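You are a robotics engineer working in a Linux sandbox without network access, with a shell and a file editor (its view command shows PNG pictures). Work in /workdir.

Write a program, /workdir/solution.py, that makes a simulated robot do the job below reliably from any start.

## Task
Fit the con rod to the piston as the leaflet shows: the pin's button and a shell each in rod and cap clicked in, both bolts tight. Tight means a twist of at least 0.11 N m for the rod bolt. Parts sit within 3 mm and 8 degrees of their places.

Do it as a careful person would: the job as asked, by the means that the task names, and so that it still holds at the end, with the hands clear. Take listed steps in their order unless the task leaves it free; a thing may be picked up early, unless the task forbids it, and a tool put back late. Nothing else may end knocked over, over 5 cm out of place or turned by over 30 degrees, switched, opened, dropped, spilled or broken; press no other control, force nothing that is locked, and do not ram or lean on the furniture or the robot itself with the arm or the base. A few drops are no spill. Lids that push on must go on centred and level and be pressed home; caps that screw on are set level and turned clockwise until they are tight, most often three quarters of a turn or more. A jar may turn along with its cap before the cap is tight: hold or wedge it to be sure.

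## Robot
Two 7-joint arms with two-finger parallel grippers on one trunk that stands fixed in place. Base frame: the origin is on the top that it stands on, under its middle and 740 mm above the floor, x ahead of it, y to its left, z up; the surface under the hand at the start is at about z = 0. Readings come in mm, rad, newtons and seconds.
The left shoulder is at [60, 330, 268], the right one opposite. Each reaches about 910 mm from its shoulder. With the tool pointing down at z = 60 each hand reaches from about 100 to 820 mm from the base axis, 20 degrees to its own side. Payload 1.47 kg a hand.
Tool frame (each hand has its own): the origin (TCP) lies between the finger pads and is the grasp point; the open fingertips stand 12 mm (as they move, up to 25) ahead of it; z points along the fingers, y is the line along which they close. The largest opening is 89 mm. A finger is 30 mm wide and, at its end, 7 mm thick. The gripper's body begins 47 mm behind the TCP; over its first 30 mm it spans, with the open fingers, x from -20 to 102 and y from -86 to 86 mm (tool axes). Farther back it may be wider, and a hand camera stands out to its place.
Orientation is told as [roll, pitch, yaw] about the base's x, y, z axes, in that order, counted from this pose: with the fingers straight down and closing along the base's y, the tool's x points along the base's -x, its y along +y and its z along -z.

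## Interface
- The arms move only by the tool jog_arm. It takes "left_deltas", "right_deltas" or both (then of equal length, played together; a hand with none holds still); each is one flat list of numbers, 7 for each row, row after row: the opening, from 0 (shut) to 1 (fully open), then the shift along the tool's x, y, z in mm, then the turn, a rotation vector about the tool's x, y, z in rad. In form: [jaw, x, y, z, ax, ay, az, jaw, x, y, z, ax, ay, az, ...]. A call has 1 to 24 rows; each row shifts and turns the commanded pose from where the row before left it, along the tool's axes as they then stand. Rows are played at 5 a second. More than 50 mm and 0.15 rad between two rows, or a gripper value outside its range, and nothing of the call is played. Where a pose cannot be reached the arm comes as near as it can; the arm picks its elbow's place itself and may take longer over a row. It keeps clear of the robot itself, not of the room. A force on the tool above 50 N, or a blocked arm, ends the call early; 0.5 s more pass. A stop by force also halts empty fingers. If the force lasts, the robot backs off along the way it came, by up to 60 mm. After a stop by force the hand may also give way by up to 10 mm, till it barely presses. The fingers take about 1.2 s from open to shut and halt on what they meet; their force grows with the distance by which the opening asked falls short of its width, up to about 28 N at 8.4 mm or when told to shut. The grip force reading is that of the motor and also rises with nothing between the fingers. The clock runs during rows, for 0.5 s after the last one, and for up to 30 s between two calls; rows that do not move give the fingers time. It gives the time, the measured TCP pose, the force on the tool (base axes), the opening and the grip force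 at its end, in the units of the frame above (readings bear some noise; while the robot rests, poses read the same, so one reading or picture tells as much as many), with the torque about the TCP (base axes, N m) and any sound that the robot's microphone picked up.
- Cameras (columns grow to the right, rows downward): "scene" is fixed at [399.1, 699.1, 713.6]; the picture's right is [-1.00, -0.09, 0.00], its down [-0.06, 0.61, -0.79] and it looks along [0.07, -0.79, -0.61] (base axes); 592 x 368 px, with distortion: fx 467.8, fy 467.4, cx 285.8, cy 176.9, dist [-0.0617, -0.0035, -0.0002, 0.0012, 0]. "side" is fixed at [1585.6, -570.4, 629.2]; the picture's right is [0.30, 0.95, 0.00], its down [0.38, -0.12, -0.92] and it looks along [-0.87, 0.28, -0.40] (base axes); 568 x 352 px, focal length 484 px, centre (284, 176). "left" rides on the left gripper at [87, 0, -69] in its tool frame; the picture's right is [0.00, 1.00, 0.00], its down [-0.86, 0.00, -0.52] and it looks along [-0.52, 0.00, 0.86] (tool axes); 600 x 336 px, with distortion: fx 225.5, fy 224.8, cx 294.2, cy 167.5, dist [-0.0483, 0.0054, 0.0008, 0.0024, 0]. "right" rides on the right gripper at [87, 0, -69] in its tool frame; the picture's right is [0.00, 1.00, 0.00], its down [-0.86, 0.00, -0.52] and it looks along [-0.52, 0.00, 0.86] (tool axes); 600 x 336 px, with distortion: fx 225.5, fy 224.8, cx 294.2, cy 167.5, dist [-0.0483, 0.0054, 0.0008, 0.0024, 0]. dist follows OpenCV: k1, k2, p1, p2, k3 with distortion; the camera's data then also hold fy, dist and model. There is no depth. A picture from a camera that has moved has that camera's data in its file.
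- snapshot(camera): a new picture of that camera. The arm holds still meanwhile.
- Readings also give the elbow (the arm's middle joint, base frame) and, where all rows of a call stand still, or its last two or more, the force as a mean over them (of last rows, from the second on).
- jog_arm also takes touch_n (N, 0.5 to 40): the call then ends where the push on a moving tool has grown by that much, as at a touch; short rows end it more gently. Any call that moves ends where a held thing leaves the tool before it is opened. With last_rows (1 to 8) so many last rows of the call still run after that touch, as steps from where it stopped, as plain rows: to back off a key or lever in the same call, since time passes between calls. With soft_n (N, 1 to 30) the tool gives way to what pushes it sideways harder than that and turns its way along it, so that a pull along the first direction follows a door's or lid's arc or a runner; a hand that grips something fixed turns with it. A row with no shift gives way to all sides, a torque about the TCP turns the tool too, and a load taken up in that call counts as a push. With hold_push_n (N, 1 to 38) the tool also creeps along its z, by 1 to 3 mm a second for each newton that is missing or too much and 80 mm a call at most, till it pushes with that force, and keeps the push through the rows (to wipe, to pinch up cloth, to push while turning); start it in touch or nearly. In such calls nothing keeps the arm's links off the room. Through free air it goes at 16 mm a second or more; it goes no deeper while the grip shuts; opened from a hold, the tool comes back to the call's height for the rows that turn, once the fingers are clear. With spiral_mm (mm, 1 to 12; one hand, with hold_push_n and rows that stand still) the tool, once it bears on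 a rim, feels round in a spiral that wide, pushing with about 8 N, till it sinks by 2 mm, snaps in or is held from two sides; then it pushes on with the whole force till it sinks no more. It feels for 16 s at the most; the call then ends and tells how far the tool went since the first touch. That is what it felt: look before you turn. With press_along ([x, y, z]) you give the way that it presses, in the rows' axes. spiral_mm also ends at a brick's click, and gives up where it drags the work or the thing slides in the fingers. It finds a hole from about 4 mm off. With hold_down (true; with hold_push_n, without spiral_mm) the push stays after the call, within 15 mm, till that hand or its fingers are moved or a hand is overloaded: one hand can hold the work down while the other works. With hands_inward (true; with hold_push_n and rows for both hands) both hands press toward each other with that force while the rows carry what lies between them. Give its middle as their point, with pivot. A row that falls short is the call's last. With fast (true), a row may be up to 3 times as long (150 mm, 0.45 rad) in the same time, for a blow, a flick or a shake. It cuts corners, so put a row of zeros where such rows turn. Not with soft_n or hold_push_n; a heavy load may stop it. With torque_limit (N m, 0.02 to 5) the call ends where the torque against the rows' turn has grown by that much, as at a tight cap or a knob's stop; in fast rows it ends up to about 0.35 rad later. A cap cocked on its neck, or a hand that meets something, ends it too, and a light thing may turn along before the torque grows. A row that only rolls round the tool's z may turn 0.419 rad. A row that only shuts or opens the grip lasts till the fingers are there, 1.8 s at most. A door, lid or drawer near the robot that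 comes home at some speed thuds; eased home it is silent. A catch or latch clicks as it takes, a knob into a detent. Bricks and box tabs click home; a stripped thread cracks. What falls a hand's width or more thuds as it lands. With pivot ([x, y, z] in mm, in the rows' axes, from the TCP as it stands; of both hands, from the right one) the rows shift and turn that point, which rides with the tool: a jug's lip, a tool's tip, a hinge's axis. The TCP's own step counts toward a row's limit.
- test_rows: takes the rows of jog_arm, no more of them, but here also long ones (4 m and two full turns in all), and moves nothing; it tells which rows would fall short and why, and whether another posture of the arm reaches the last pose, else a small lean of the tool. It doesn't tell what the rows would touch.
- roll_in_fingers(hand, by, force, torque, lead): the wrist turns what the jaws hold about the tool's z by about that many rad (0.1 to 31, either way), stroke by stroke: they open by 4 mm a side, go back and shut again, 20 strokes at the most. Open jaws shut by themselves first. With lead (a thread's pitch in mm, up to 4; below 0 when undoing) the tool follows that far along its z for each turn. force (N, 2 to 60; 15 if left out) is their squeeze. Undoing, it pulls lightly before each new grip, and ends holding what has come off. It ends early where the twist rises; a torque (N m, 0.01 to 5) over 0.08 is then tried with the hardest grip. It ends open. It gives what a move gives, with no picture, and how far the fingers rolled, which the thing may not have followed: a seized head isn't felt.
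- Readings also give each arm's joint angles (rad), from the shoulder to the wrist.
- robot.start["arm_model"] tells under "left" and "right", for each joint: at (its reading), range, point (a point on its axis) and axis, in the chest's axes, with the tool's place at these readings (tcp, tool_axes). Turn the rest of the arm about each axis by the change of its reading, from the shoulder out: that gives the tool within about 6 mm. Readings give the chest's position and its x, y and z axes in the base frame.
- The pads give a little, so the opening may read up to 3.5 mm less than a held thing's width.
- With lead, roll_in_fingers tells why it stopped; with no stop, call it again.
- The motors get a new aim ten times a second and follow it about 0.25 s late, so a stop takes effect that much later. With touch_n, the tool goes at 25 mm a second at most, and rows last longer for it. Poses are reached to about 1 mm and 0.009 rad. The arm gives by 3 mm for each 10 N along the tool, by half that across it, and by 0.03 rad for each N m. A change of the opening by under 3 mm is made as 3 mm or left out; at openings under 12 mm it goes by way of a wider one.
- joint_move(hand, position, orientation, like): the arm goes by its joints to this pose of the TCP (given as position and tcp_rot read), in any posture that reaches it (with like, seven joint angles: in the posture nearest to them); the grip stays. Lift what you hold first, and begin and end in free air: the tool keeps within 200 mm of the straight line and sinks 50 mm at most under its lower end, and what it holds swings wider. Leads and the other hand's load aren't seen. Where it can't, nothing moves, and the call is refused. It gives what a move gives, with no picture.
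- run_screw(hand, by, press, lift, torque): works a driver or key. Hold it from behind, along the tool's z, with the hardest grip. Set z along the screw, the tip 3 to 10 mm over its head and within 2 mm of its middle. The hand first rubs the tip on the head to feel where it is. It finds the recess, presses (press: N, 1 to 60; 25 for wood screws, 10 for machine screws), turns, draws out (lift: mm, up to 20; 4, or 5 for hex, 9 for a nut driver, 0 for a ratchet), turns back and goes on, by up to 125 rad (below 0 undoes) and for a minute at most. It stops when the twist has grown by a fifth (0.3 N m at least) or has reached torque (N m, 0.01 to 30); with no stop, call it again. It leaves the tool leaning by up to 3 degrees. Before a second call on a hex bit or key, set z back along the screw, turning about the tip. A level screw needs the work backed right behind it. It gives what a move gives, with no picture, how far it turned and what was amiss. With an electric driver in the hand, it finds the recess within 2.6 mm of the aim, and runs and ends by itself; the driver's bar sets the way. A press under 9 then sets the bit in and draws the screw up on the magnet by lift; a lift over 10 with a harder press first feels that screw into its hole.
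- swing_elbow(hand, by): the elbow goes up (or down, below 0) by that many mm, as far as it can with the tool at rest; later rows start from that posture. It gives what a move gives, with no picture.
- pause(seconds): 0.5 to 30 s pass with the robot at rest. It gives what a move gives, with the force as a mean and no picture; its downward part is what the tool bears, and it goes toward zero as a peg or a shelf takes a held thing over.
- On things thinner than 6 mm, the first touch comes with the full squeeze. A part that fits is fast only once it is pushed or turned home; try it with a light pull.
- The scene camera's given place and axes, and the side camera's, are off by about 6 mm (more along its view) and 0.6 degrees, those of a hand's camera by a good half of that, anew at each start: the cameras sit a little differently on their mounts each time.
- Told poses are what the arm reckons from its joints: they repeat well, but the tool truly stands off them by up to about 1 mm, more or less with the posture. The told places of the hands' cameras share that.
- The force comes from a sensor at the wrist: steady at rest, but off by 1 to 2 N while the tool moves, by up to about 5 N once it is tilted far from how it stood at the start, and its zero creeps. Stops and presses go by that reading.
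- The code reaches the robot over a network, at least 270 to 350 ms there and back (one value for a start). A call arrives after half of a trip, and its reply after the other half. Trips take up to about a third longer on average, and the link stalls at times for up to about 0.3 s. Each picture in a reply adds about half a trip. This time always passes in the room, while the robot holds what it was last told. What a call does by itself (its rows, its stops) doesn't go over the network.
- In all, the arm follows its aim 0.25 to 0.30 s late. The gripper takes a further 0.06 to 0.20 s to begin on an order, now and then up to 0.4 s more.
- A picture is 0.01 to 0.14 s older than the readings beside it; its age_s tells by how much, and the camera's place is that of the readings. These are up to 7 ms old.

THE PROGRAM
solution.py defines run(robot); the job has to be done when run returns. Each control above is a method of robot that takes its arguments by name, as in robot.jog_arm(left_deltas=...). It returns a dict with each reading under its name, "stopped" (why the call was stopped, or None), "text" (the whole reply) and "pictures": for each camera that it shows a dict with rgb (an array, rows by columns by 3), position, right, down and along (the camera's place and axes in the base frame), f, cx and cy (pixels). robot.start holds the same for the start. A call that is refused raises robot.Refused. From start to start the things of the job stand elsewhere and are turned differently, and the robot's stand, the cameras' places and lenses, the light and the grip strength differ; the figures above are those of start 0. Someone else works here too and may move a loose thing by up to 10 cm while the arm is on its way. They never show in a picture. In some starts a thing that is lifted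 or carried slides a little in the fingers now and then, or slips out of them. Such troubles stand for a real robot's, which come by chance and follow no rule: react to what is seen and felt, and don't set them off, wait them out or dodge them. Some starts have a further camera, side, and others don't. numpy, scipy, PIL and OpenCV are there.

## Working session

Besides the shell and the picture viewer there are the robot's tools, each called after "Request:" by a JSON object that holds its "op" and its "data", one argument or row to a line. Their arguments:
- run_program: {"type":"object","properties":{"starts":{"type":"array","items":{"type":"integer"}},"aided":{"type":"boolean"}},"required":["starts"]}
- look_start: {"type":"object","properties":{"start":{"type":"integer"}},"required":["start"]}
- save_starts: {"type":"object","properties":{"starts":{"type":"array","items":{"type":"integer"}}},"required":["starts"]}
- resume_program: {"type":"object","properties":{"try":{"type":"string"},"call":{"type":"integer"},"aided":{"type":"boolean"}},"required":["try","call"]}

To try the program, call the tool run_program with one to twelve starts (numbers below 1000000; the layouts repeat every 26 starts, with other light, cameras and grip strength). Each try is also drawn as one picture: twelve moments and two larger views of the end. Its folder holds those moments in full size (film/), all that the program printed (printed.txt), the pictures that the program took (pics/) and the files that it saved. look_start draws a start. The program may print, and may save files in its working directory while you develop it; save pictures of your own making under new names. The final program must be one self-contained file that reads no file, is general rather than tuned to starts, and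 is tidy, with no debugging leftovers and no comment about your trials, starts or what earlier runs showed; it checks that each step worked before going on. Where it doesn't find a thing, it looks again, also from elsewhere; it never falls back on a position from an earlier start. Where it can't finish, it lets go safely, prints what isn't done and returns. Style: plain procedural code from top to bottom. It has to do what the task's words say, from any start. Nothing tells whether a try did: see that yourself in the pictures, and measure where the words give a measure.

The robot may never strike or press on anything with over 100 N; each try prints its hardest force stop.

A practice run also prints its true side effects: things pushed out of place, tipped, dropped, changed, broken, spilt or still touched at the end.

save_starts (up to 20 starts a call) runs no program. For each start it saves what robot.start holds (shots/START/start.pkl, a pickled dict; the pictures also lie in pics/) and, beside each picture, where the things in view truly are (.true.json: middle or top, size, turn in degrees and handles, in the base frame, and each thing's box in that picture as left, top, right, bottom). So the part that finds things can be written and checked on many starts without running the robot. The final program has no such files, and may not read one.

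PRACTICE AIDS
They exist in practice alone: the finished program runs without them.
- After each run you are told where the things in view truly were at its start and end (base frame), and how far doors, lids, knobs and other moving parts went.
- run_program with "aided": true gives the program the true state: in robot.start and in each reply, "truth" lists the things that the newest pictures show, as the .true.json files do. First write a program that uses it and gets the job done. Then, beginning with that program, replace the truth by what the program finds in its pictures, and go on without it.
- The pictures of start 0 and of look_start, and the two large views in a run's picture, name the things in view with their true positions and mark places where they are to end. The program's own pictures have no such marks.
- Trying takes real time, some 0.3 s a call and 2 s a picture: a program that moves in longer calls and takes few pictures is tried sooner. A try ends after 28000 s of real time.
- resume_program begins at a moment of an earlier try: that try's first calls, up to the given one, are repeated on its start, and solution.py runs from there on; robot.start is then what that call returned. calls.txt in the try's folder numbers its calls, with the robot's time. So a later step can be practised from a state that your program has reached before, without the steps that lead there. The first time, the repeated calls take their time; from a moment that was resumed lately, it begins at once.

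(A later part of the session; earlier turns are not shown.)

```bash
cd /workdir && ls && wc -l src/*.py dev.py && cat b.sh && cat src/65_fit_in.py
```

```text
b.sh
base.py
cal
dev.py
exp.py
exp_jm.py
exp_lib.py
pics
runs
shots
solution.py
src
src_bak_033
src_bak_036
src_bak_039
src_bak_feed
start0
tools
v
   168 src/10_kin.py
   157 src/20_world.py
   312 src/30_motion.py
   260 src/40_fit.py
    87 src/45_shapes.py
   148 src/55_look.py
   233 src/57_find.py
   198 src/58_grasp.py
   346 src/60_handle.py
   258 src/65_fit_in.py
   176 src/70_job.py
    92 dev.py
  2435 total
# sh b.sh [RUN_FOLDER FIRST_STEP LAST_STEP]: dev build, optionally resuming with the saved state of that step
cd /workdir; cat src/[1-7]*.py dev.py > solution.py
if [ -n "$1" ]; then python3 - "$@" <<'P'
import sys,pickle,re
d,i,j=sys.argv[1],int(sys.argv[2]),int(sys.argv[3])
st=pickle.dumps(pickle.load(open(f'runs/{d}/step{i}.pkl','rb'))['S']).hex()
open('solution.py','a').write(f"RESUME={(d,i,j)!r}\nSTATE={st!r}\n")
print([l for l in open(f'runs/{d}/log.txt') if l.startswith(f'===== {i} ')])
P
fi
python3 -m pyflakes solution.py 2>/dev/null | head


# ----------------------------------------------------------------------------------------------
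# Putting parts into their seats
# ----------------------------------------------------------------------------------------------
# How far each thing in the fixture may have shifted and turned since it was last seen, along and about its own axes.
PLAY = {"fixture": ((0, 0, 0), (0, 0, 0)), "piston": ((0.3, 0.3, 0), (0, 0, 1.0)), "rod": ((0.5, 0.7, 0.5), (0.4, 0.4, 1.0)),
        "pin": ((0.3, 0.3, 1.0), (0, 0, 0)), "lined cap": ((0.5, 0.5, 0.5), (0.5, 0.5, 1.0))}
# For each part: the push at which its way in ends (N), how far beyond that end it is told to go, and how far short it may stop (mm).
STROKES = {"rod": (6, 5, 9), "pin": (6, 0, 4), "button": (5, 3, 5.5), "dowel": (4, 3, 2.5), "copper shell": (4, 3, 2.5),
           "bright shell": (4, 3, 2.5), "lined cap": (7, 5, 2.5), "bolt": (5, 0, 8)}
BOSS_PLAY, PIN_PLAY = rad(4.8), rad(1.5)  # how far the rod turns before the piston follows, without the pin and with it
LEADING = {**{kind: (0, 0, 0) for kind in STROKES}, "pin": (0, 0, -31.3), "dowel": (0, 0, -8), "bolt": (0, 0, -47.7)}


def fitted(name):
    return S["fitted"][name][1]


def set_fitted(name, kind, T):
    S["fitted"][name] = kind, T
    if kind in ("rod", "lined cap", "bolt"):
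        S["obstacles"][name] = boxes(kind, T)


def fitted_prisms(but=None):
    return [p for name, (kind, T) in S["fitted"].items() if name not in ("leaflet", but) for p in placed(T, PRISMS[kind])]


def refresh(view):
    """Fits the things in the fixture to a view, and gives the shift by which this arm in this posture sees them all."""
    names = [name for name in PLAY if name in S["fitted"]]
    blocks = [freedoms(view["tool"][:3, 3], np.eye(3), (0.8, 0.8, 0.8), (0.15, 0.15, 0.15))]
    blocks += [freedoms(fitted(name)[:3, 3], fitted(name)[:3, :3], *PLAY[name]) for name in names]

    def only(*numbers):
        return np.concatenate([ways * (number in numbers) for number, ways in enumerate(blocks)])

    sights = [(view, SHAPES[name], fitted(name), only(0, number), view["gripper"] + fitted_prisms(name)) for number, name in enumerate(names, 1)]
    amount, quality = max((align(sights, search) for search in (False, True)), key=lambda found: found[1])
    if quality < 0.15:
        return np.eye(4)
    for number, name in enumerate(names, 1):
        set_fitted(name, name, displaced(fitted(name), amount @ only(number)))
    return displaced(view["tool"], amount @ only(0)) @ inv(view["tool"])


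def in_fixture(name, offset):
    """A seat on a thing in the fixture: a function that gives its pose, as a view shows it if one is passed."""
    return lambda view=None: (refresh(view) if view else np.eye(4)) @ fitted(name) @ offset


def in_cap(view=None):
    """The seat of the shell in the cap, which lies on the bench."""
    cap = find("cap")
    if view:
        seen = judge([read_bench(view)], cap)
        if seen and seen["score"] < 0.12:
            review([view], centre(cap), 130)
            raise Trouble("the cap is not where it was")
        set_loose([seen if seen and part is cap else part for part in S["loose"]])
    return known("cap")["T"] @ UPSIDE_DOWN


def feel(hand, way, push, radius):
    """Presses along a way and feels round in a spiral until what the hand holds sinks in."""
    play(hand, [np.r_[S["jaw"][hand], np.zeros(6)]] * 2, hold_push_n=push, spiral_mm=radius, press_along=(way @ pose(hand)[:3, :3]).tolist())
    S["aim"][hand] = pose(hand)


def snapped():
    return any("snap" in sound or "click" in sound for sound in S["heard"])


def lead_in(hand, kind, seat, spin):
    """Aims what a hand holds at its seat and leads it in; tells whether it went in, or else draws it back."""
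    way, (push, beyond, slack) = WAYS[kind], STROKES[kind]
    there = seat()

    def tool_at(station):
        return there @ spin @ station @ inv(S["held"][hand]["part"])

    def short():
        return (inv(there) @ pose(hand) @ S["held"][hand]["part"])[2, 3] - way[-1][2, 3]

    for attempt in range(3):
        for _ in range(3):
            glide(hand, tool_at(way[0]), step=12, touch_n=12)
            there = seat(examine(hand))
            if np.all(np.less(gap_between(pose(hand), tool_at(way[0])), (3, 0.06))):
                break
        glide(hand, tool_at(way[0]))
        if len(way) > 2 and line(hand, tool_at(way[1]), step=8, touch_n=6):
            continue
        settle(hand, tool_at(way[-2]), apply(S["held"][hand]["part"], LEADING[kind]))
        play(hand, rows_between(hand, tool_at(way[-2]), tool_at(shift(z=-beyond) @ way[-1]), 3), touch_n=push)
        if short() > slack and kind != "rod":
            feel(hand, -there[:3, 2], push + 2, 2.5 + attempt)
        for firm in (12, 17) if kind == "button" and short() <= slack else ():
            if not snapped():
                line(hand, moved(pose(hand), -(firm + 6) * there[:3, 2]), step=2, touch_n=firm)
        if short() <= slack:
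            return True
        glide(hand, moved(commanded(hand), (way[-2][2, 3] - way[-1][2, 3] - short() + 6) * there[:3, 2]), step=6)
    glide(hand, tool_at(way[0]), step=12)
    return False


def insert(name, kind, seat):
    """Fetches a part, leads it into its seat, lets go and notes where it was left.

    A part that will not go in is put down, to be taken anew. One that slips out at its seat may have fallen into it."""
    option = fetch(kind, seat())
    hand, S["heard"] = option["hand"], []
    try:
        went_in = lead_in(take_up(option), kind, seat, option["turn"])
    except Trouble:
        if hand in S["held"] or norm(apply(inv(seat()), S["places"][kind][0])[:2]) > 10 + SIZE[kind] / 8:
            raise
        went_in = True
    if not went_in:
        glide(hand, option["poses"][0], step=12)
        put_down(hand, prospects(kind, seat()))
        raise Trouble(f"the {kind} did not go into its seat")
    left_at = inv(seat()) @ pose(hand) @ S["held"][hand]["part"] if hand in S["held"] else WAYS[kind][-1]
    let_go(hand, option["hold"]["open"])
    set_fitted(name, kind, seat() @ shift(z=left_at[2, 3]))
    S["to fit"].remove(kind)
    glide(hand, pose(hand) @ shift(z=-55), step=12)


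def missing(name):
    """Notes that a part is not in its seat after all, and gives the trouble to raise."""
    kind, T = S["fitted"].pop(name)
    S["obstacles"].pop(name, None)
    S["to fit"].append(kind)
    lose(kind, T[:3, 3])
    return Trouble(f"the {kind} is not in its seat")


def press(name, kind, seat, tips, push):
    """Inserts a part if it is not there yet, and presses shut fingertips on it along its seat's axis; tells how far short of its place it then is."""
    if name not in S["fitted"]:
        insert(name, kind, seat)
    way = [shift(z=max((inv(seat()) @ fitted(name))[2, 3], 0) + 9), shift()]
    option = cheapest([{**o, "cost": o["cost"] + hold["cost"]} for hold in tips for o in place_options(seat(), SPINS[kind], way, hold, S["fitted"])])
    if not option:
        raise Hopeless(f"no hand gets to the {kind} to press it")
    set_gap(option["hand"], 0)
    hand, first = take_up(option), option["poses"][0]
    there = seat(look(hand))
    aim, end = (there @ option["turn"] @ station @ inv(option["hold"]["part"]) for station in way)
    glide(hand, aim, step=12, touch_n=12)
    settle(hand, aim)
    near, deep = (moved(end, height * there[:3, 2]) for height in (6, -push - 3))
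    if not play(hand, rows_between(hand, aim, near, 2.5), touch_n=push):
        play(hand, rows_between(hand, near, deep, max(1.2, (push + 10) / 23)), touch_n=push)
    short = (pose(hand)[:3, 3] - end[:3, 3]) @ there[:3, 2]
    set_fitted(name, kind, seat() @ shift(z=max(short, 0)))
    glide(hand, aim, first, step=10)
    if short < -4:
        raise missing(name)
    return short


def push_home(name, kind, seat, tips, pushes):
    """Presses a part, more firmly each time, until it stands home."""
    if all(press(name, kind, seat, tips, push) > 2.8 for push in pushes):
        raise Hopeless(f"the {kind} does not go home")
    set_fitted(name, kind, seat())


def click_home(kind, seat, tips, push):
    """Presses a part, more firmly each time, until it has been heard to snap in and stands home."""
    for extra in (0, 3, 6):
        short = press(kind, kind, seat, tips, push + extra)
        if snapped() and short < 3:
            break
    if short > (3 if snapped() else 1.2):
        raise Hopeless(f"the {kind} did not click in")
    set_fitted(kind, kind, seat())


def turned_round():
    """Whether the piston stands the other way round than it did at first."""
    return (inv(S["F"]) @ fitted("piston"))[0, 0] < 0


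def turn_round():
    """Lifts the rod off its rests by its big end, turns it half round and sets it down again; the piston goes along.

    Without the pin, the small end drives the piston between its bosses, with some play that has to be made up for."""
    seat, hold = in_fixture("rod", np.eye(4)), holds((0, 0, -25.4), EY, -EZ, 11, 24, (0,), margin=5)[0]
    options = []
    for half in (np.pi, -np.pi):
        angles = [*np.linspace(0, half, 4), half + np.sign(half) * (PIN_PLAY if "pin" in S["fitted"] else BOSS_PLAY), half]
        way = [shift(z=60), shift(), *[shift(z=18) @ turn(EZ, angle) for angle in angles], HALF_TURN, shift(z=60) @ HALF_TURN]
        for G in SPINS["rod"]:
            poses = [seat() @ G @ station @ inv(hold["part"]) for station in way]
            options.append({"poses": poses, "cost": passage(poses, [hold["width"]], ASSEMBLY)})
    option = cheapest(options)
    if not option:
        raise Hopeless("no hand gets to the rod to turn it")
    set_gap(option["hand"], hold["open"])
    hand, planned = take_up(option), seat()
    above, grasp, *turning, down, _ = seat(look(hand)) @ inv(planned) @ np.array(option["poses"])
    glide(hand, above, blend(above, grasp, 0.7))
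    settle(hand, blend(above, grasp, 0.7))
    if line(hand, grasp, step=4, touch_n=5) or abs(set_gap(hand, 0) - hold["width"] + 1) > 4:
        set_gap(hand, hold["open"])
        line(hand, above)
        raise Trouble("the fingers did not get hold of the rod")
    for _ in range(2):
        line(hand, turning[0], step=4, touch_n=30)
    stopped = line(hand, *turning[1:], torque_limit=1.0)
    if reading(hand, "finger_gap") < hold["width"] - 7:
        line(hand, moved(pose(hand), 60 * EZ), step=12)
        raise Hopeless("the rod has left the fingers while it was turned")
    if stopped:
        line(hand, turning[0])
        down = grasp
    settle(hand, moved(down, 18 * EZ))
    line(hand, moved(down, -4 * EZ), step=2, touch_n=14)
    if pose(hand)[2, 3] > down[2, 3] + 2.5:
        feel(hand, -EZ, 8, 3)
    set_gap(hand, hold["open"])
    line(hand, moved(pose(hand), 60 * EZ), step=12)
    if stopped:
        raise Trouble(f"the rod could not be turned ({stopped})")
    for name in {"piston", "rod", "pin", "button"} & set(S["fitted"]):
        set_fitted(name, name, S["F"] @ HALF_TURN @ inv(S["F"]) @ fitted(name))


def tighten(name, seat):
    """Turns a bolt down by its head, and tells whether the twist rose to what is asked."""
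    hold = holds((0, 0, 13.8), EX, -EZ, 11, 15, (0,), margin=6)[0]
    option = cheapest(place_options(seat(), SPINS["bolt"], [shift(z=45), shift()], hold, [name]))
    if not option:
        raise Hopeless(f"no hand gets to the {name}")
    set_gap(option["hand"], hold["open"])
    hand = take_up(option)
    glide(hand, option["poses"][1])
    there = seat(look(hand))
    proud = (inv(seat()) @ fitted(name))[2, 3]
    grasp = there @ option["turn"] @ inv(hold["part"])
    glide(hand, moved(grasp, (proud + 22) * EZ))
    settle(hand, moved(grasp, (proud + 22) * EZ))
    for _ in range(5):
        line(hand, frame(grasp[:3, 3] + proud * EZ, commanded(hand)[:3, :3]), step=3, touch_n=5)
        reply = call("roll_in_fingers", hand=hand, by=20, force=15, torque=0.16, lead=1.25)
        S["aim"][hand], S["jaw"][hand] = pose(hand), reading(hand, "finger_gap") / FULL_GAP
        tight = "rose to the torque" in (reply["stopped"] or "")
        set_gap(hand, hold["open"])
        if tight:
            break
        proud = max(proud - 3.2, 0)
    glide(hand, moved(pose(hand), 50 * EZ), step=12)
    return tight
```

```bash
cd /workdir && cat src/70_job.py
```

```text
# ----------------------------------------------------------------------------------------------
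# The job
# ----------------------------------------------------------------------------------------------
PIN_SEAT = shift(z=BORE_HEIGHT) @ ALONG_Y


def begin(robot):
    """Takes in the start, sets each hand's camera right on its own fingers, and gives the views so far."""
    S.update({"robot": robot, "reply": robot.start, "obstacles": dict(ROBOT), "unknown height": 270.0, "fitted": {},
              "loose": [], "dropped": set(), "places": {}, "tried": [], "held": {}, "heard": [], "failures": 0, "bumps": 0,
              "jaw": {hand: 1.0 for hand in HANDS},
              "to fit": ["rod", "pin", "button", "dowel", "dowel", "copper shell", "bright shell", "cap", "bolt", "bolt"]})
    pictures = robot.start["pictures"]
    S["aim"] = {hand: pose(hand) for hand in HANDS}
    S["told mount"] = {hand: inv(pose(hand)) @ told_camera(pictures[hand]) for hand in HANDS}
    S["mount"] = dict(S["told mount"])
    views = [hand_view(name, picture) if name in HANDS else read_picture(picture, told_camera(picture)) for name, picture in pictures.items()]
    for hand in HANDS:
        own = [view for view in views if view.get("hand") == hand]
        glide(hand, moved(pose(hand), max(345 - pose(hand)[2, 3], 0) * EZ), step=40)
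        for gap in (45, 14):
            set_gap(hand, gap)
            own.append(look(hand))
        calibrate_on_fingers(own)
        views += own[1:]
    return views


def survey(views):
    """Finds the fixture, the piston, the leaflet and the loose parts."""
    F = rough_fixture(views)[0]
    for height in (430, 480, 530):
        set_fixture(F)
        choose_parking()
        views = views + tour([apply(F, (u, v, 0)) for u in (-330, 0, 330) for v in (-100, 200)], height)
        hand_views = [view for view in views if "hand" in view]
        seen, quality = calibrate_on_fixture(hand_views, rough_fixture(views)[0])
        agrees, F = gap_between(seen, F)[0] < 60 and quality > 0.3, seen
        if agrees:
            break
    else:
        raise Trouble("the fixture was not found")
    set_fixture(F)
    piston = fit(hand_views, SHAPES["piston"], F, freedoms(F[:3, 3], np.eye(3), (0.5, 0.5, 0), (0, 0, 2)), placed(F, PRISMS["fixture"]))[0]
    S["fitted"] = {"fixture": ("fixture", F), "piston": ("piston", piston)}
    hand_views = [view for view in hand_views if not 30 < view["gap"] < 60]
    leaflet, score = find_leaflet(hand_views)
    if score > 1:
        set_leaflet(leaflet)
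    S["unknown height"] = 0.0
    review(hand_views)
    return views


def fit_rod():
    push_home("rod", "rod", in_fixture("fixture", shift(z=SPLIT_HEIGHT)), fingertips((0, 0, -20.2), closing=EY), (4, 10))


def face_bore():
    """Turns the piston round if its open side is hard to get at and the other side is not."""
    here, there = (free_way("pin", fitted("piston") @ G @ PIN_SEAT)["cost"] for G in (np.eye(4), HALF_TURN))
    if there + 2.5 < here:
        turn_round()


def face_back():
    if turned_round():
        turn_round()


def fit_pin():
    push_home("pin", "pin", in_fixture("piston", PIN_SEAT), fingertips((0, 7.5, 31.3), (45, 60, 32, 75, 88)), (8, 12, 16))


def fit_button():
    seat = in_fixture("piston", shift(0, -21.3, BORE_HEIGHT) @ ALONG_Y)
    click_home("button", seat, fingertips((0, 0, 20), (45, 60, 32, 75, 88)), 9)


def fit_dowel(side):
    push_home(f"dowel {side}", "dowel", in_fixture("rod", shift(side * BOLT_SPAN, 0, 2)), fingertips((0, 0, 8)), (4, 10))


def fit_shell(kind, seat):
    click_home(kind, seat, rolled(fingertips((0, 0, -16.6), closing=EY), (0, 12, -12)), 30)


def fit_copper_shell():
    fit_shell("copper shell", in_fixture("rod", np.eye(4)))


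def fit_bright_shell():
    if "bright shell" not in S["fitted"] and (find("cap")["rest"] or free_way("bright shell", in_cap())["cost"] > 4):
        lay_aside(find("cap"))
    fit_shell("bright shell", in_cap)
    del S["fitted"]["bright shell"]
    S["to fit"][S["to fit"].index("cap")] = "lined cap"
    set_loose([{**part, "kind": "lined cap"} if part["kind"] == "cap" else part for part in S["loose"]])


def fit_cap():
    push_home("lined cap", "lined cap", in_fixture("rod", np.eye(4)), fingertips((0, 0, 32.5)), (8, 16))


def bolt_seat(side):
    return in_fixture("lined cap", shift(side * BOLT_SPAN, 0, CAP_HEIGHT))


def set_bolt(side):
    """Puts a bolt into its hole if it is not there, and feels how far it stands out."""
    return press(f"bolt {side}", "bolt", bolt_seat(side), fingertips((0, 0, 13.8)), 4)


def tighten_bolt(side):
    if f"bolt {side}" not in S["fitted"]:
        set_bolt(side)
    tight = tighten(f"bolt {side}", bolt_seat(side))
    if set_bolt(side) > 2 or not tight:
        raise Trouble("the bolt is not tight yet")


STEPS = [("the rod in the piston", fit_rod), ("getting at the piston's bore", face_bore), ("the pin", fit_pin),
         ("the pin's button", fit_button), ("setting the piston as it stood", face_back),
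         ("the first dowel", fit_dowel, -1), ("the second dowel", fit_dowel, 1), ("the shell in the rod", fit_copper_shell),
         ("the shell in the cap", fit_bright_shell), ("the cap on the rod", fit_cap), ("the first bolt", set_bolt, -1),
         ("the second bolt", set_bolt, 1), ("tightening the first bolt", tighten_bolt, -1), ("tightening the second bolt", tighten_bolt, 1)]


def do_step(name, step, *given):
    for failures in range(20):
        S["failures"] = failures
        try:
            return step(*given)
        except Hopeless:
            raise
        except Exception as trouble:
            print(f"{name}: {trouble}; trying again")
    raise Hopeless("it failed too often")


def set_down_here(hand):
    """Lowers what a hand holds until it bears on something, and lets go."""
    line(hand, moved(pose(hand), -pose(hand)[2, 3] * EZ), step=5, touch_n=5)
    let_go(hand, S["held"][hand]["open"])
    line(hand, moved(pose(hand), 60 * EZ), touch_n=8)


def clear_hands():
    """Puts down what is still held and takes the hands away from the work."""
    for hand in sorted(HANDS, key=lambda hand: hand not in S["held"]):
        for attempt in range(4):
            try:
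                if hand in S["held"]:
                    put_down(hand) if attempt < 2 and S["bumps"] < 3 else set_down_here(hand)
                elif attempt:
                    line(hand, pose(hand) @ shift(z=-40), touch_n=8)
                park(hand)
                break
            except Exception as trouble:
                print(f"clearing the {hand} hand: {trouble}")


def run(robot):
    done = 0
    try:
        survey(begin(robot))
        for step in STEPS:
            do_step(*step)
            done += 1
        print("The rod is fitted to the piston.")
    except Exception as trouble:
        print(f"Stopped: {trouble}. Not done:", ", ".join(step[0] for step in STEPS[done:]))
    if "parking" in S:
        clear_hands()
```

```bash
cd /workdir && cat src/60_handle.py
```

```text
# ----------------------------------------------------------------------------------------------
# Taking, passing on and putting down
# ----------------------------------------------------------------------------------------------
CRADLE, FAR_OFF = (180, -80, 0), (0, -3000, 0)  # in the fixture's frame: the pin's cradle, and a spot with nothing round it


def known(kind):
    """The loose part of this kind that was seen best, or None."""
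    return max((part for part in S["loose"] if part["kind"] == kind), key=trust, default=None)


def find(kind):
    """A loose part of this kind; if none is known for sure, it is looked for where such parts were last, and then all over the bench."""
    grid = [apply(S["F"], (u, v, 0)) for v in (-130, 40, 210) for u in (-110, 110, -330, 330, -520, 500)]
    places = S["places"].get(kind, [])[:3]
    spots = [place * [1, 1, 0] + side * 70 * EX for place in places for side in SIDES]
    for spot in spots + sorted(grid, key=lambda spot: norm(spot - places[0]) if places else 0):
        if known(kind) and trust(known(kind)) > 0.135:
            break
        review(tour([spot], 300), spot, 260)
    else:
        S["tried"] = []
    if not known(kind):
        raise Hopeless(f"the {kind} is nowhere to be seen")
    note_place(kind, centre(known(kind)))
    return known(kind)


def set_held(hand, kind, hold, X):
    S["held"][hand] = {**hold, "kind": kind, "meant": hold.get("meant", hold["part"]), "part": X, "balls": cover_balls(kind, X)}


def let_go(hand, opening):
    set_gap(hand, opening)
    S["held"].pop(hand, None)


def lie_in_fingers(views, held):
    """The pose of a held part in these views, which have the same tool pose, and whether it has slid."""
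    tool, model = views[0]["tool"], SHAPES[held["kind"]]
    T, pad = tool @ held["part"], apply(tool, held["pad"])
    R = axes(pad - views[0]["camera"][:3, 3], tool[:3, 1])
    same, quality = fit(views, model, T, freedoms(pad, R, (0.4, 0.3, 0.15), (0.5, 0.8, 0.5)), search=False)
    if held["kind"] == "pin":
        swung = (frame(pad) @ turn(tool[:3, 1], angle) @ frame(-pad) @ T for angle in rad([-12, -9, -6, -3, 3, 6, 9, 12]))
        other, better = max((fit(views, model, X, freedoms(pad, R, (0.6, 0.3, 0.2), (0.5, 1, 0.5)), search=False) for X in swung), key=lambda found: found[1])
        if better > max(quality + 0.02, 0.35) and gap_between(same, other)[1] > 0.04:
            return other, True
    if quality > 0.55:
        return same, False
    depth = 1.0 if held["kind"] in ("rod", "cap", "lined cap", "copper shell", "bright shell") else 0.25
    other, better = max((fit(views, model, T, freedoms(pad, R, (slide, 0.3, slide * depth), (0.7, 2, 0.7))) for slide in (1.5, 4, 4)), key=lambda found: found[1])
    return (other, True) if better > max(quality + 0.08, 0.25) else (same, False)


def examine(hand):
    """Takes a picture and finds in it how the part lies in the fingers; gives the view, with the part as part of the gripper.

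    A slide is believed only if it still shows together with a second picture, which has another background."""
    view, held, here = look(hand), S["held"][hand], commanded(hand)
    T, slid = lie_in_fingers([view], held)
    if slid:
        glide(hand, here @ shift(z=-25))
        T, slid = lie_in_fingers([view, {**look(hand), "camera": view["camera"], "gripper": view["gripper"]}], held)
        glide(hand, here)
    set_held(hand, held["kind"], held, inv(view["tool"]) @ T)
    view["gripper"] = view["gripper"] + placed(T, PRISMS[held["kind"]])
    return view


def nearest_pick(hand, part, option, stage):
    """The same pick for a part that was seen anew, from the pose at which the hand stands."""
    options = sorted(pick_options(part, option["hold"]), key=lambda o: norm(o["poses"][stage] - option["poses"][stage]) + 10 * o["cost"]
                     + 200 * gap_between(o["poses"][2], option["poses"][2])[1]) if part else []
    if not options or np.any(np.greater(gap_between(options[0]["poses"][stage], pose(hand)), (25, 0.35))):
        raise Trouble("the part is not where it was")
    if not len(course(hand, [pose(hand)] + options[0]["poses"][1:], joints(hand))[0]):
        raise Trouble("the part is out of this posture's reach")
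    return options[0]


def update(part):
    set_loose([part if other["name"] == part["name"] else other for other in S["loose"]])
    return next(other for other in S["loose"] if other["T"] is part["T"])


def take(part, option):
    """Looks at a part twice on the way down, grips it and lifts it; the pin only as high as its bore."""
    kind, hand, hold = part["kind"], take_up(option), option["hold"]
    set_gap(hand, option["open"])
    views = [look(hand)]
    review(views, centre(part), 130)
    part = min((p for p in S["loose"] if p["kind"] == kind), key=lambda p: norm(centre(p) - centre(part)), default=None)
    part = part and update(identify(views, part) or part)
    option = nearest_pick(hand, part, option, 0)
    glide(hand, option["poses"][1])
    views.append(read_bench(look(hand)))
    still = judge(views[1:], part)
    if still and (still["score"] < 0.12 or norm(centre(still) - centre(part)) > 5):
        review(views[1:], centre(part), 130)
        glide(hand, option["poses"][0])
        raise Trouble(f"the {kind} is not where it was")
    part = update(identify(views, part) or part)
    option = nearest_pick(hand, part, option, 1)
    above, near, grasp = option["poses"]
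    if abs(reading(hand, "finger_gap") - option["open"]) > 3:
        set_gap(hand, option["open"])
    glide(hand, near)
    line(hand, blend(near, grasp, 0.7), grasp, step=4, touch_n=5)
    if gap_between(pose(hand), grasp)[0] > 3 or abs(set_gap(hand, 0) - hold["width"] + 1) > 5:
        set_gap(hand, option["open"])
        line(hand, near, above)
        set_loose([p for p in S["loose"] if p["name"] != part["name"]])
        lose(kind, centre(part))
        raise Trouble(f"the fingers did not get hold of the {kind}")
    X = inv(pose(hand)) @ option["T"]
    set_held(hand, kind, hold, moved(X, (hold["part"][1, 3] - X[1, 3]) * EY))
    set_loose([p for p in S["loose"] if p["name"] != part["name"]])
    S["tried"] = []
    glide(hand, moved(grasp, 12 * EZ), *([moved(grasp, 28 * EZ)] if kind == "pin" else [near, blend(near, above, 0.3)]), step=12)
    examine(hand)


def near_edge(spot):
    """How far a spot lies within the strip along the bench's front edge, from which a part may roll off."""
    return max(BENCH_LOW[1] + 170 - apply(inv(S["F"]), spot)[1], 0)


def lying(kind, rest, spot, angle=0.0):
    T = turn(EZ, angle) @ RESTS[kind][rest][0]
    return {"kind": kind, "rest": rest, "name": "", "score": 0.3, "T": moved(T, (spot - apply(T, MIDDLE[kind])) * [1, 1, 0])}


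def detours(kind, onward):
    """For each way to lay a part on the bench, how often it must then be turned over until a hold leads on to its seat,
    and the prospects of each hand and hold by way of the bench."""
    takes = {rest: {number for number, hold in enumerate(HOLDS[kind]) if pick_options(lying(kind, rest, apply(S["F"], FAR_OFF)), hold)}
             for rest in range(len(RESTS[kind]))}
    leading, turns = {number for (_, number), (cost, _) in onward.items() if cost < np.inf}, {}
    for count in range(3):
        turns = {**{rest: count for rest in takes if takes[rest] & leading}, **turns}
        leading = leading.union(*[takes[rest] for rest in turns])
    return turns, {(hand, number): (HOLDS[kind][number]["cost"] + 5 * min((turns[rest] for rest in turns if number in takes[rest]), default=np.inf), None)
                   for hand, number in onward}


def free_places(kind, rest):
    """Ways for a part to lie in one of its rests, for each of the handiest free spots. The pin's first rest is its cradle."""
    if (kind, rest) == ("pin", 0):
        return [[lying(kind, rest, apply(S["F"], CRADLE), rotvec(S["F"][:3, :3])[2])]]
    spots = [apply(S["F"], (u, v, 0)) for u in np.arange(-420, 421, 35) for v in np.arange(-170, 250, 35) if abs(u) > 100 or "button" not in S["to fit"]]
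    room = distances(np.array([[spot + 10 * EZ, spot + 90 * EZ] for spot in spots]), obstacles()).min(axis=1) - SIZE[kind]
    costs = [norm(spot - (360, 0, 0)) + 0.5 * norm(spot - S["F"][:3, 3]) + 2 * near_edge(spot) + 8 * max(60 - r, 0) for spot, r in zip(spots, room)]
    chosen = []
    for number in np.argsort(costs):
        if room[number] > 30 and len(chosen) < 10 and all(norm(spots[number] - spot) > 65 for spot in chosen):
            chosen.append(spots[number])
    return [[lying(kind, rest, spot, angle) for angle in rad(np.arange(0, 360, 60))] for spot in chosen]


def put_down(hand, onward=None):
    """Lays what a hand holds on a free spot of the bench, from which it can be taken toward its seat if that is asked."""
    held, kind = S["held"][hand], S["held"][hand]["kind"]
    turns, by_bench = detours(kind, onward or {(hand, number): (0, None) for number in range(len(HOLDS[kind]))})
    best = None
    for rest in sorted(turns, key=lambda rest: (turns[rest], RESTS[kind][rest][2])):
        for count, parts in enumerate(free_places(kind, rest)):
            for part in parts:
                option = cheapest(pick_options(part, held), [hand])
                again = option and (plan_pick(part, by_bench if turns[rest] else onward) if onward else {"cost": 0.0})
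                if again and (not best or option["cost"] + again["cost"] < best[0]):
                    best = option["cost"] + again["cost"], option, part
            if best and best[0] < 2 + 1.5 * count + 5 * turns[rest]:
                break
        if best:
            break
    else:
        raise Hopeless(f"there is no way to put the {kind} down")
    _, option, part = best
    go(hand, option["postures"]) if OTHER[hand] in S["held"] else take_up(option)
    examine(hand)
    above, near, grasp = (T @ held["part"] @ inv(S["held"][hand]["part"]) for T in option["poses"])
    line(hand, near, moved(grasp, -4 * EZ), step=4, touch_n=4)
    let_go(hand, option["open"])
    glide(hand, moved(pose(hand), near[:3, 3] - grasp[:3, 3]), above)
    set_loose(S["loose"] + [part])


def drag_clear(part):
    """Draws a part that no hand can take toward free bench, with shut fingertips set on top of it."""
    kind, others = part["kind"], obstacles([part["name"]])
    points = apply(part["T"], POINTS[kind][:300])
    top = min(points[points[:, 2] > points[:, 2].max() - 2], key=lambda point: norm(point - centre(part)))
    options = []
    for way in (70 * heading(angle) for angle in rad(np.arange(0, 360, 30))):
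        room = distances(points + np.linspace(0, 1, 8)[:, None, None] * way, others).min(axis=1)
        cost = max(4 - room[-1] / 25, 0) + norm(top + way - (380, 0, 0)) / 100 + near_edge(top + way) / 30
        for tips in fingertips((0, 0, 0), (0, 25, 45)) if room.min() > min(room[0], 0) - 1 else ():
            for on in (frame(top) @ G @ inv(tips["part"]) for G in spins(8)):
                poses = [moved(on, 100 * EZ), moved(on, 12 * EZ), on, moved(on, way), moved(on, way + 80 * EZ)]
                options.append({"poses": poses, "cost": cost + tips["cost"]})
    options = [{**o, "cost": o["cost"] + passage(o["poses"], [0], [part["name"]])} for o in sorted(options, key=lambda o: o["cost"])[:200]]
    option = cheapest(options)
    set_loose([p for p in S["loose"] if option or p["name"] != part["name"]])
    if option:
        set_gap(option["hand"], 0)
        hand, (_, near, on, there, away) = take_up(option), option["poses"]
        overlap, shown, _, _ = looks([read_bench(look(hand))], part)
        if overlap > 0.25 or shown < 25:
            glide(hand, near)
            line(hand, moved(on, -8 * EZ), step=2, touch_n=3)
            play(hand, rows_between(hand, on, there, 3), hold_push_n=9 if kind == "rod" else 4, press_along=(-EZ @ on[:3, :3]).tolist())
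            S["aim"][hand] = pose(hand)
            glide(hand, moved(pose(hand), away[:3, 3] - there[:3, 3]))
        set_loose([p for p in S["loose"] if p["name"] != part["name"]])
    lose(kind, centre(part))


def hand_over(giver, hold, relative):
    """Passes a part in mid-air to the other hand, which takes it at this pose in the giver's tool frame."""
    taker, held = OTHER[giver], S["held"][giver]
    inward = {hand: unit((0.25, -np.sign(SHOULDER[hand][1]), -0.5)) for hand in HANDS}
    attitudes = Rotation.random(1500, RANDOM).as_matrix()
    attitudes = attitudes[np.argsort(-attitudes[:, :, 2] @ inward[giver] - attitudes @ relative[:3, 2] @ inward[taker])[:40]]
    spots = sorted(((x, y, z) for x in (270, 360, 480) for y in (-130, 0, 130) for z in (170, 260, 380)),
                   key=lambda spot: spot[2] + abs(spot[1]) + 3 * max(200 - norm(spot[:2] - S["F"][:2, 3]), 0) + 3 * near_edge(spot))
    best = None
    for count, (R, spot) in enumerate((R, spot) for spot in spots for R in attitudes):
        if best and best[0] < 1 + count / 40:
            break
        giving, taking = [frame(spot, R), frame(spot, R) @ shift(z=-70)], [frame(spot, R) @ relative @ shift(z=z) for z in (-75, 0)]
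        cost = passage(giving, [held["open"]], ()) + passage(taking, [hold["open"]], ())
        first, mine = course(giver, giving) if cost < np.inf else ([], [])
        second, theirs = course(taker, taking, other=arm_cover(giver, mine[0])[:len(ARM_BALLS)]) if len(mine) else ([], [])
        if len(theirs) and (not best or cost + first[0] + second[0] < best[0]):
            best = cost + first[0] + second[0], mine, theirs
    if not best:
        raise Trouble("the hands found no place to meet")
    take_up({"hand": giver, "postures": best[1]})
    examine(giver)
    set_gap(taker, hold["open"])
    go(taker, best[2])
    kind, G = held["kind"], inv(held["part"]) @ relative @ hold["part"]
    T = pose(giver) @ S["held"][giver]["part"]
    for back in (75, 35):
        glide(taker, T @ G @ inv(hold["part"]) @ shift(z=-back))
        seen, quality = fit([look(taker)], SHAPES[kind], T, freedoms(apply(T, MIDDLE[kind]), np.eye(3), (1.2, 1.2, 1.2), (1, 1, 1)))
        T = seen if quality > 0.25 else T
    grasp = T @ G @ inv(hold["part"])
    glide(taker, grasp @ shift(z=-25))
    line(taker, grasp, step=4, touch_n=5)
    if gap_between(pose(taker), grasp)[0] > 3 or abs(set_gap(taker, 0) - hold["width"] + 1) > 5:
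        set_gap(taker, hold["open"])
        line(taker, grasp @ shift(z=-90))
        raise Trouble(f"the {taker} hand did not get hold of the {kind}")
    set_held(taker, kind, hold, inv(pose(taker)) @ T @ G)
    let_go(giver, held["width"] + 8)
    glide(giver, commanded(giver) @ shift(z=-70), step=12)
    park(giver)
    examine(taker)


def lay_aside(part):
    """Moves a loose part to a free spot, where it is to lie the way it is laid out if a hold allows that."""
    for hand in list(S["held"]):
        put_down(hand)
    kind = part["kind"]
    option = plan_pick(part, {(hand, number): (hold["cost"] + 6 * (not pick_options(lying(kind, 0, apply(S["F"], FAR_OFF)), hold)), None)
                              for hand in HANDS for number, hold in enumerate(HOLDS[kind])})
    if option:
        take(part, option)
        put_down(option["hand"])
    else:
        drag_clear(part)
        find(kind)


def make_room(kind, seat):
    """Lays aside the loose parts that bar the way into a seat, and gives the prospects for that seat."""
    for hand in [hand for hand, held in S["held"].items() if held["kind"] != kind]:
        put_down(hand)
    for lost in S["dropped"] & set(S["to fit"]) - {kind}:
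        find(lost)
    for _ in range(3):
        onward = prospects(kind, seat)
        least = min(cost for cost, _ in onward.values())
        way = free_way(kind, seat) if least > 3 else None
        if not way or way["cost"] + 2.5 >= least:
            break
        balls = gripper_balls(way["hold"]["open"])
        centres = np.array([apply(T, balls[:, :3]) for T in dense(way["poses"], 12, 0.1)])
        others = [part for part in S["loose"] if part["kind"] != kind and (kind, part["kind"]) != ("bright shell", "cap")]
        if others:
            lay_aside(min(others, key=lambda part: (distances(centres, S["obstacles"][part["name"]]) - balls[:, 3]).min()))
    if least == np.inf:
        raise Trouble(f"no hand gets to the seat of the {kind}")
    return onward


def low_way(hand, options):
    """Of ways into its seat, the best to which a part that would roll off the bench from a fall can be carried straight and low."""
    held, here, found = S["held"][hand], commanded(hand), []
    points = np.c_[apply(held["part"], POINTS[held["kind"]][:200]), np.zeros(200)]
    for option in options:
        aim = option["poses"][1]
        poses = [here, moved(aim, (here @ held["part"] - aim @ held["part"])[:3, 3]), aim]
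        strain = course(hand, poses + option["poses"][2:], joints(hand))[0]
        if len(strain) and np.min(tool_room(dense(poses, 12, 0.1), points)) > 5:
            cost = strain[0] + max(option["cost"], passage(poses, [held["width"]], ASSEMBLY))
            found.append({**option, "hand": hand, "straight": poses[1:], "cost": cost})
    return min(found, key=lambda option: option["cost"], default=None)


def fetch(kind, seat):
    """Gets a part into a hand that can lead it into its seat, and gives the way to do that."""
    onward = make_room(kind, seat)
    for _ in range(6):
        hand = next(iter(S["held"]), None)
        if not hand:
            part = find(kind)
            S["tried"].append((kind, centre(part)))
            option = plan_pick(part, onward)
            if not option or option["cost"] - option["later"] > 4.5:
                aside = plan_pick(part, detours(kind, onward)[1])
                option = aside if aside and (not option or aside["cost"] + 4.5 < option["cost"] - option["later"]) else option
            if not option:
                drag_clear(part)
                raise Trouble(f"the {kind} lay where no hand could take it")
            take(part, option)
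            continue
        held = S["held"][hand]
        slide = held["part"] @ inv(held["meant"])
        good = held["fits"] and norm(apply(slide, held["pad"]) - held["pad"]) < 6 and norm(rotvec(slide[:3, :3])) < 0.35
        options = place_options(seat, SPINS[kind], WAYS[kind], held) if good else []
        direct, low = cheapest(options, [hand]), low_way(hand, options) if kind == "pin" else None
        direct = low if direct and low and low["cost"] < direct["cost"] + 2 else direct
        cost, number, relative = min(((c + onward[OTHER[hand], n][0], n, T) for c, n, T in swaps(kind, held)), key=lambda o: o[0], default=(np.inf,) * 3)
        if direct and direct["cost"] < cost + 1:
            return direct
        if cost < np.inf:
            hand_over(hand, HOLDS[kind][number], relative)
        else:
            put_down(hand, onward)
    raise Trouble(f"the {kind} did not come into a good hold")
```

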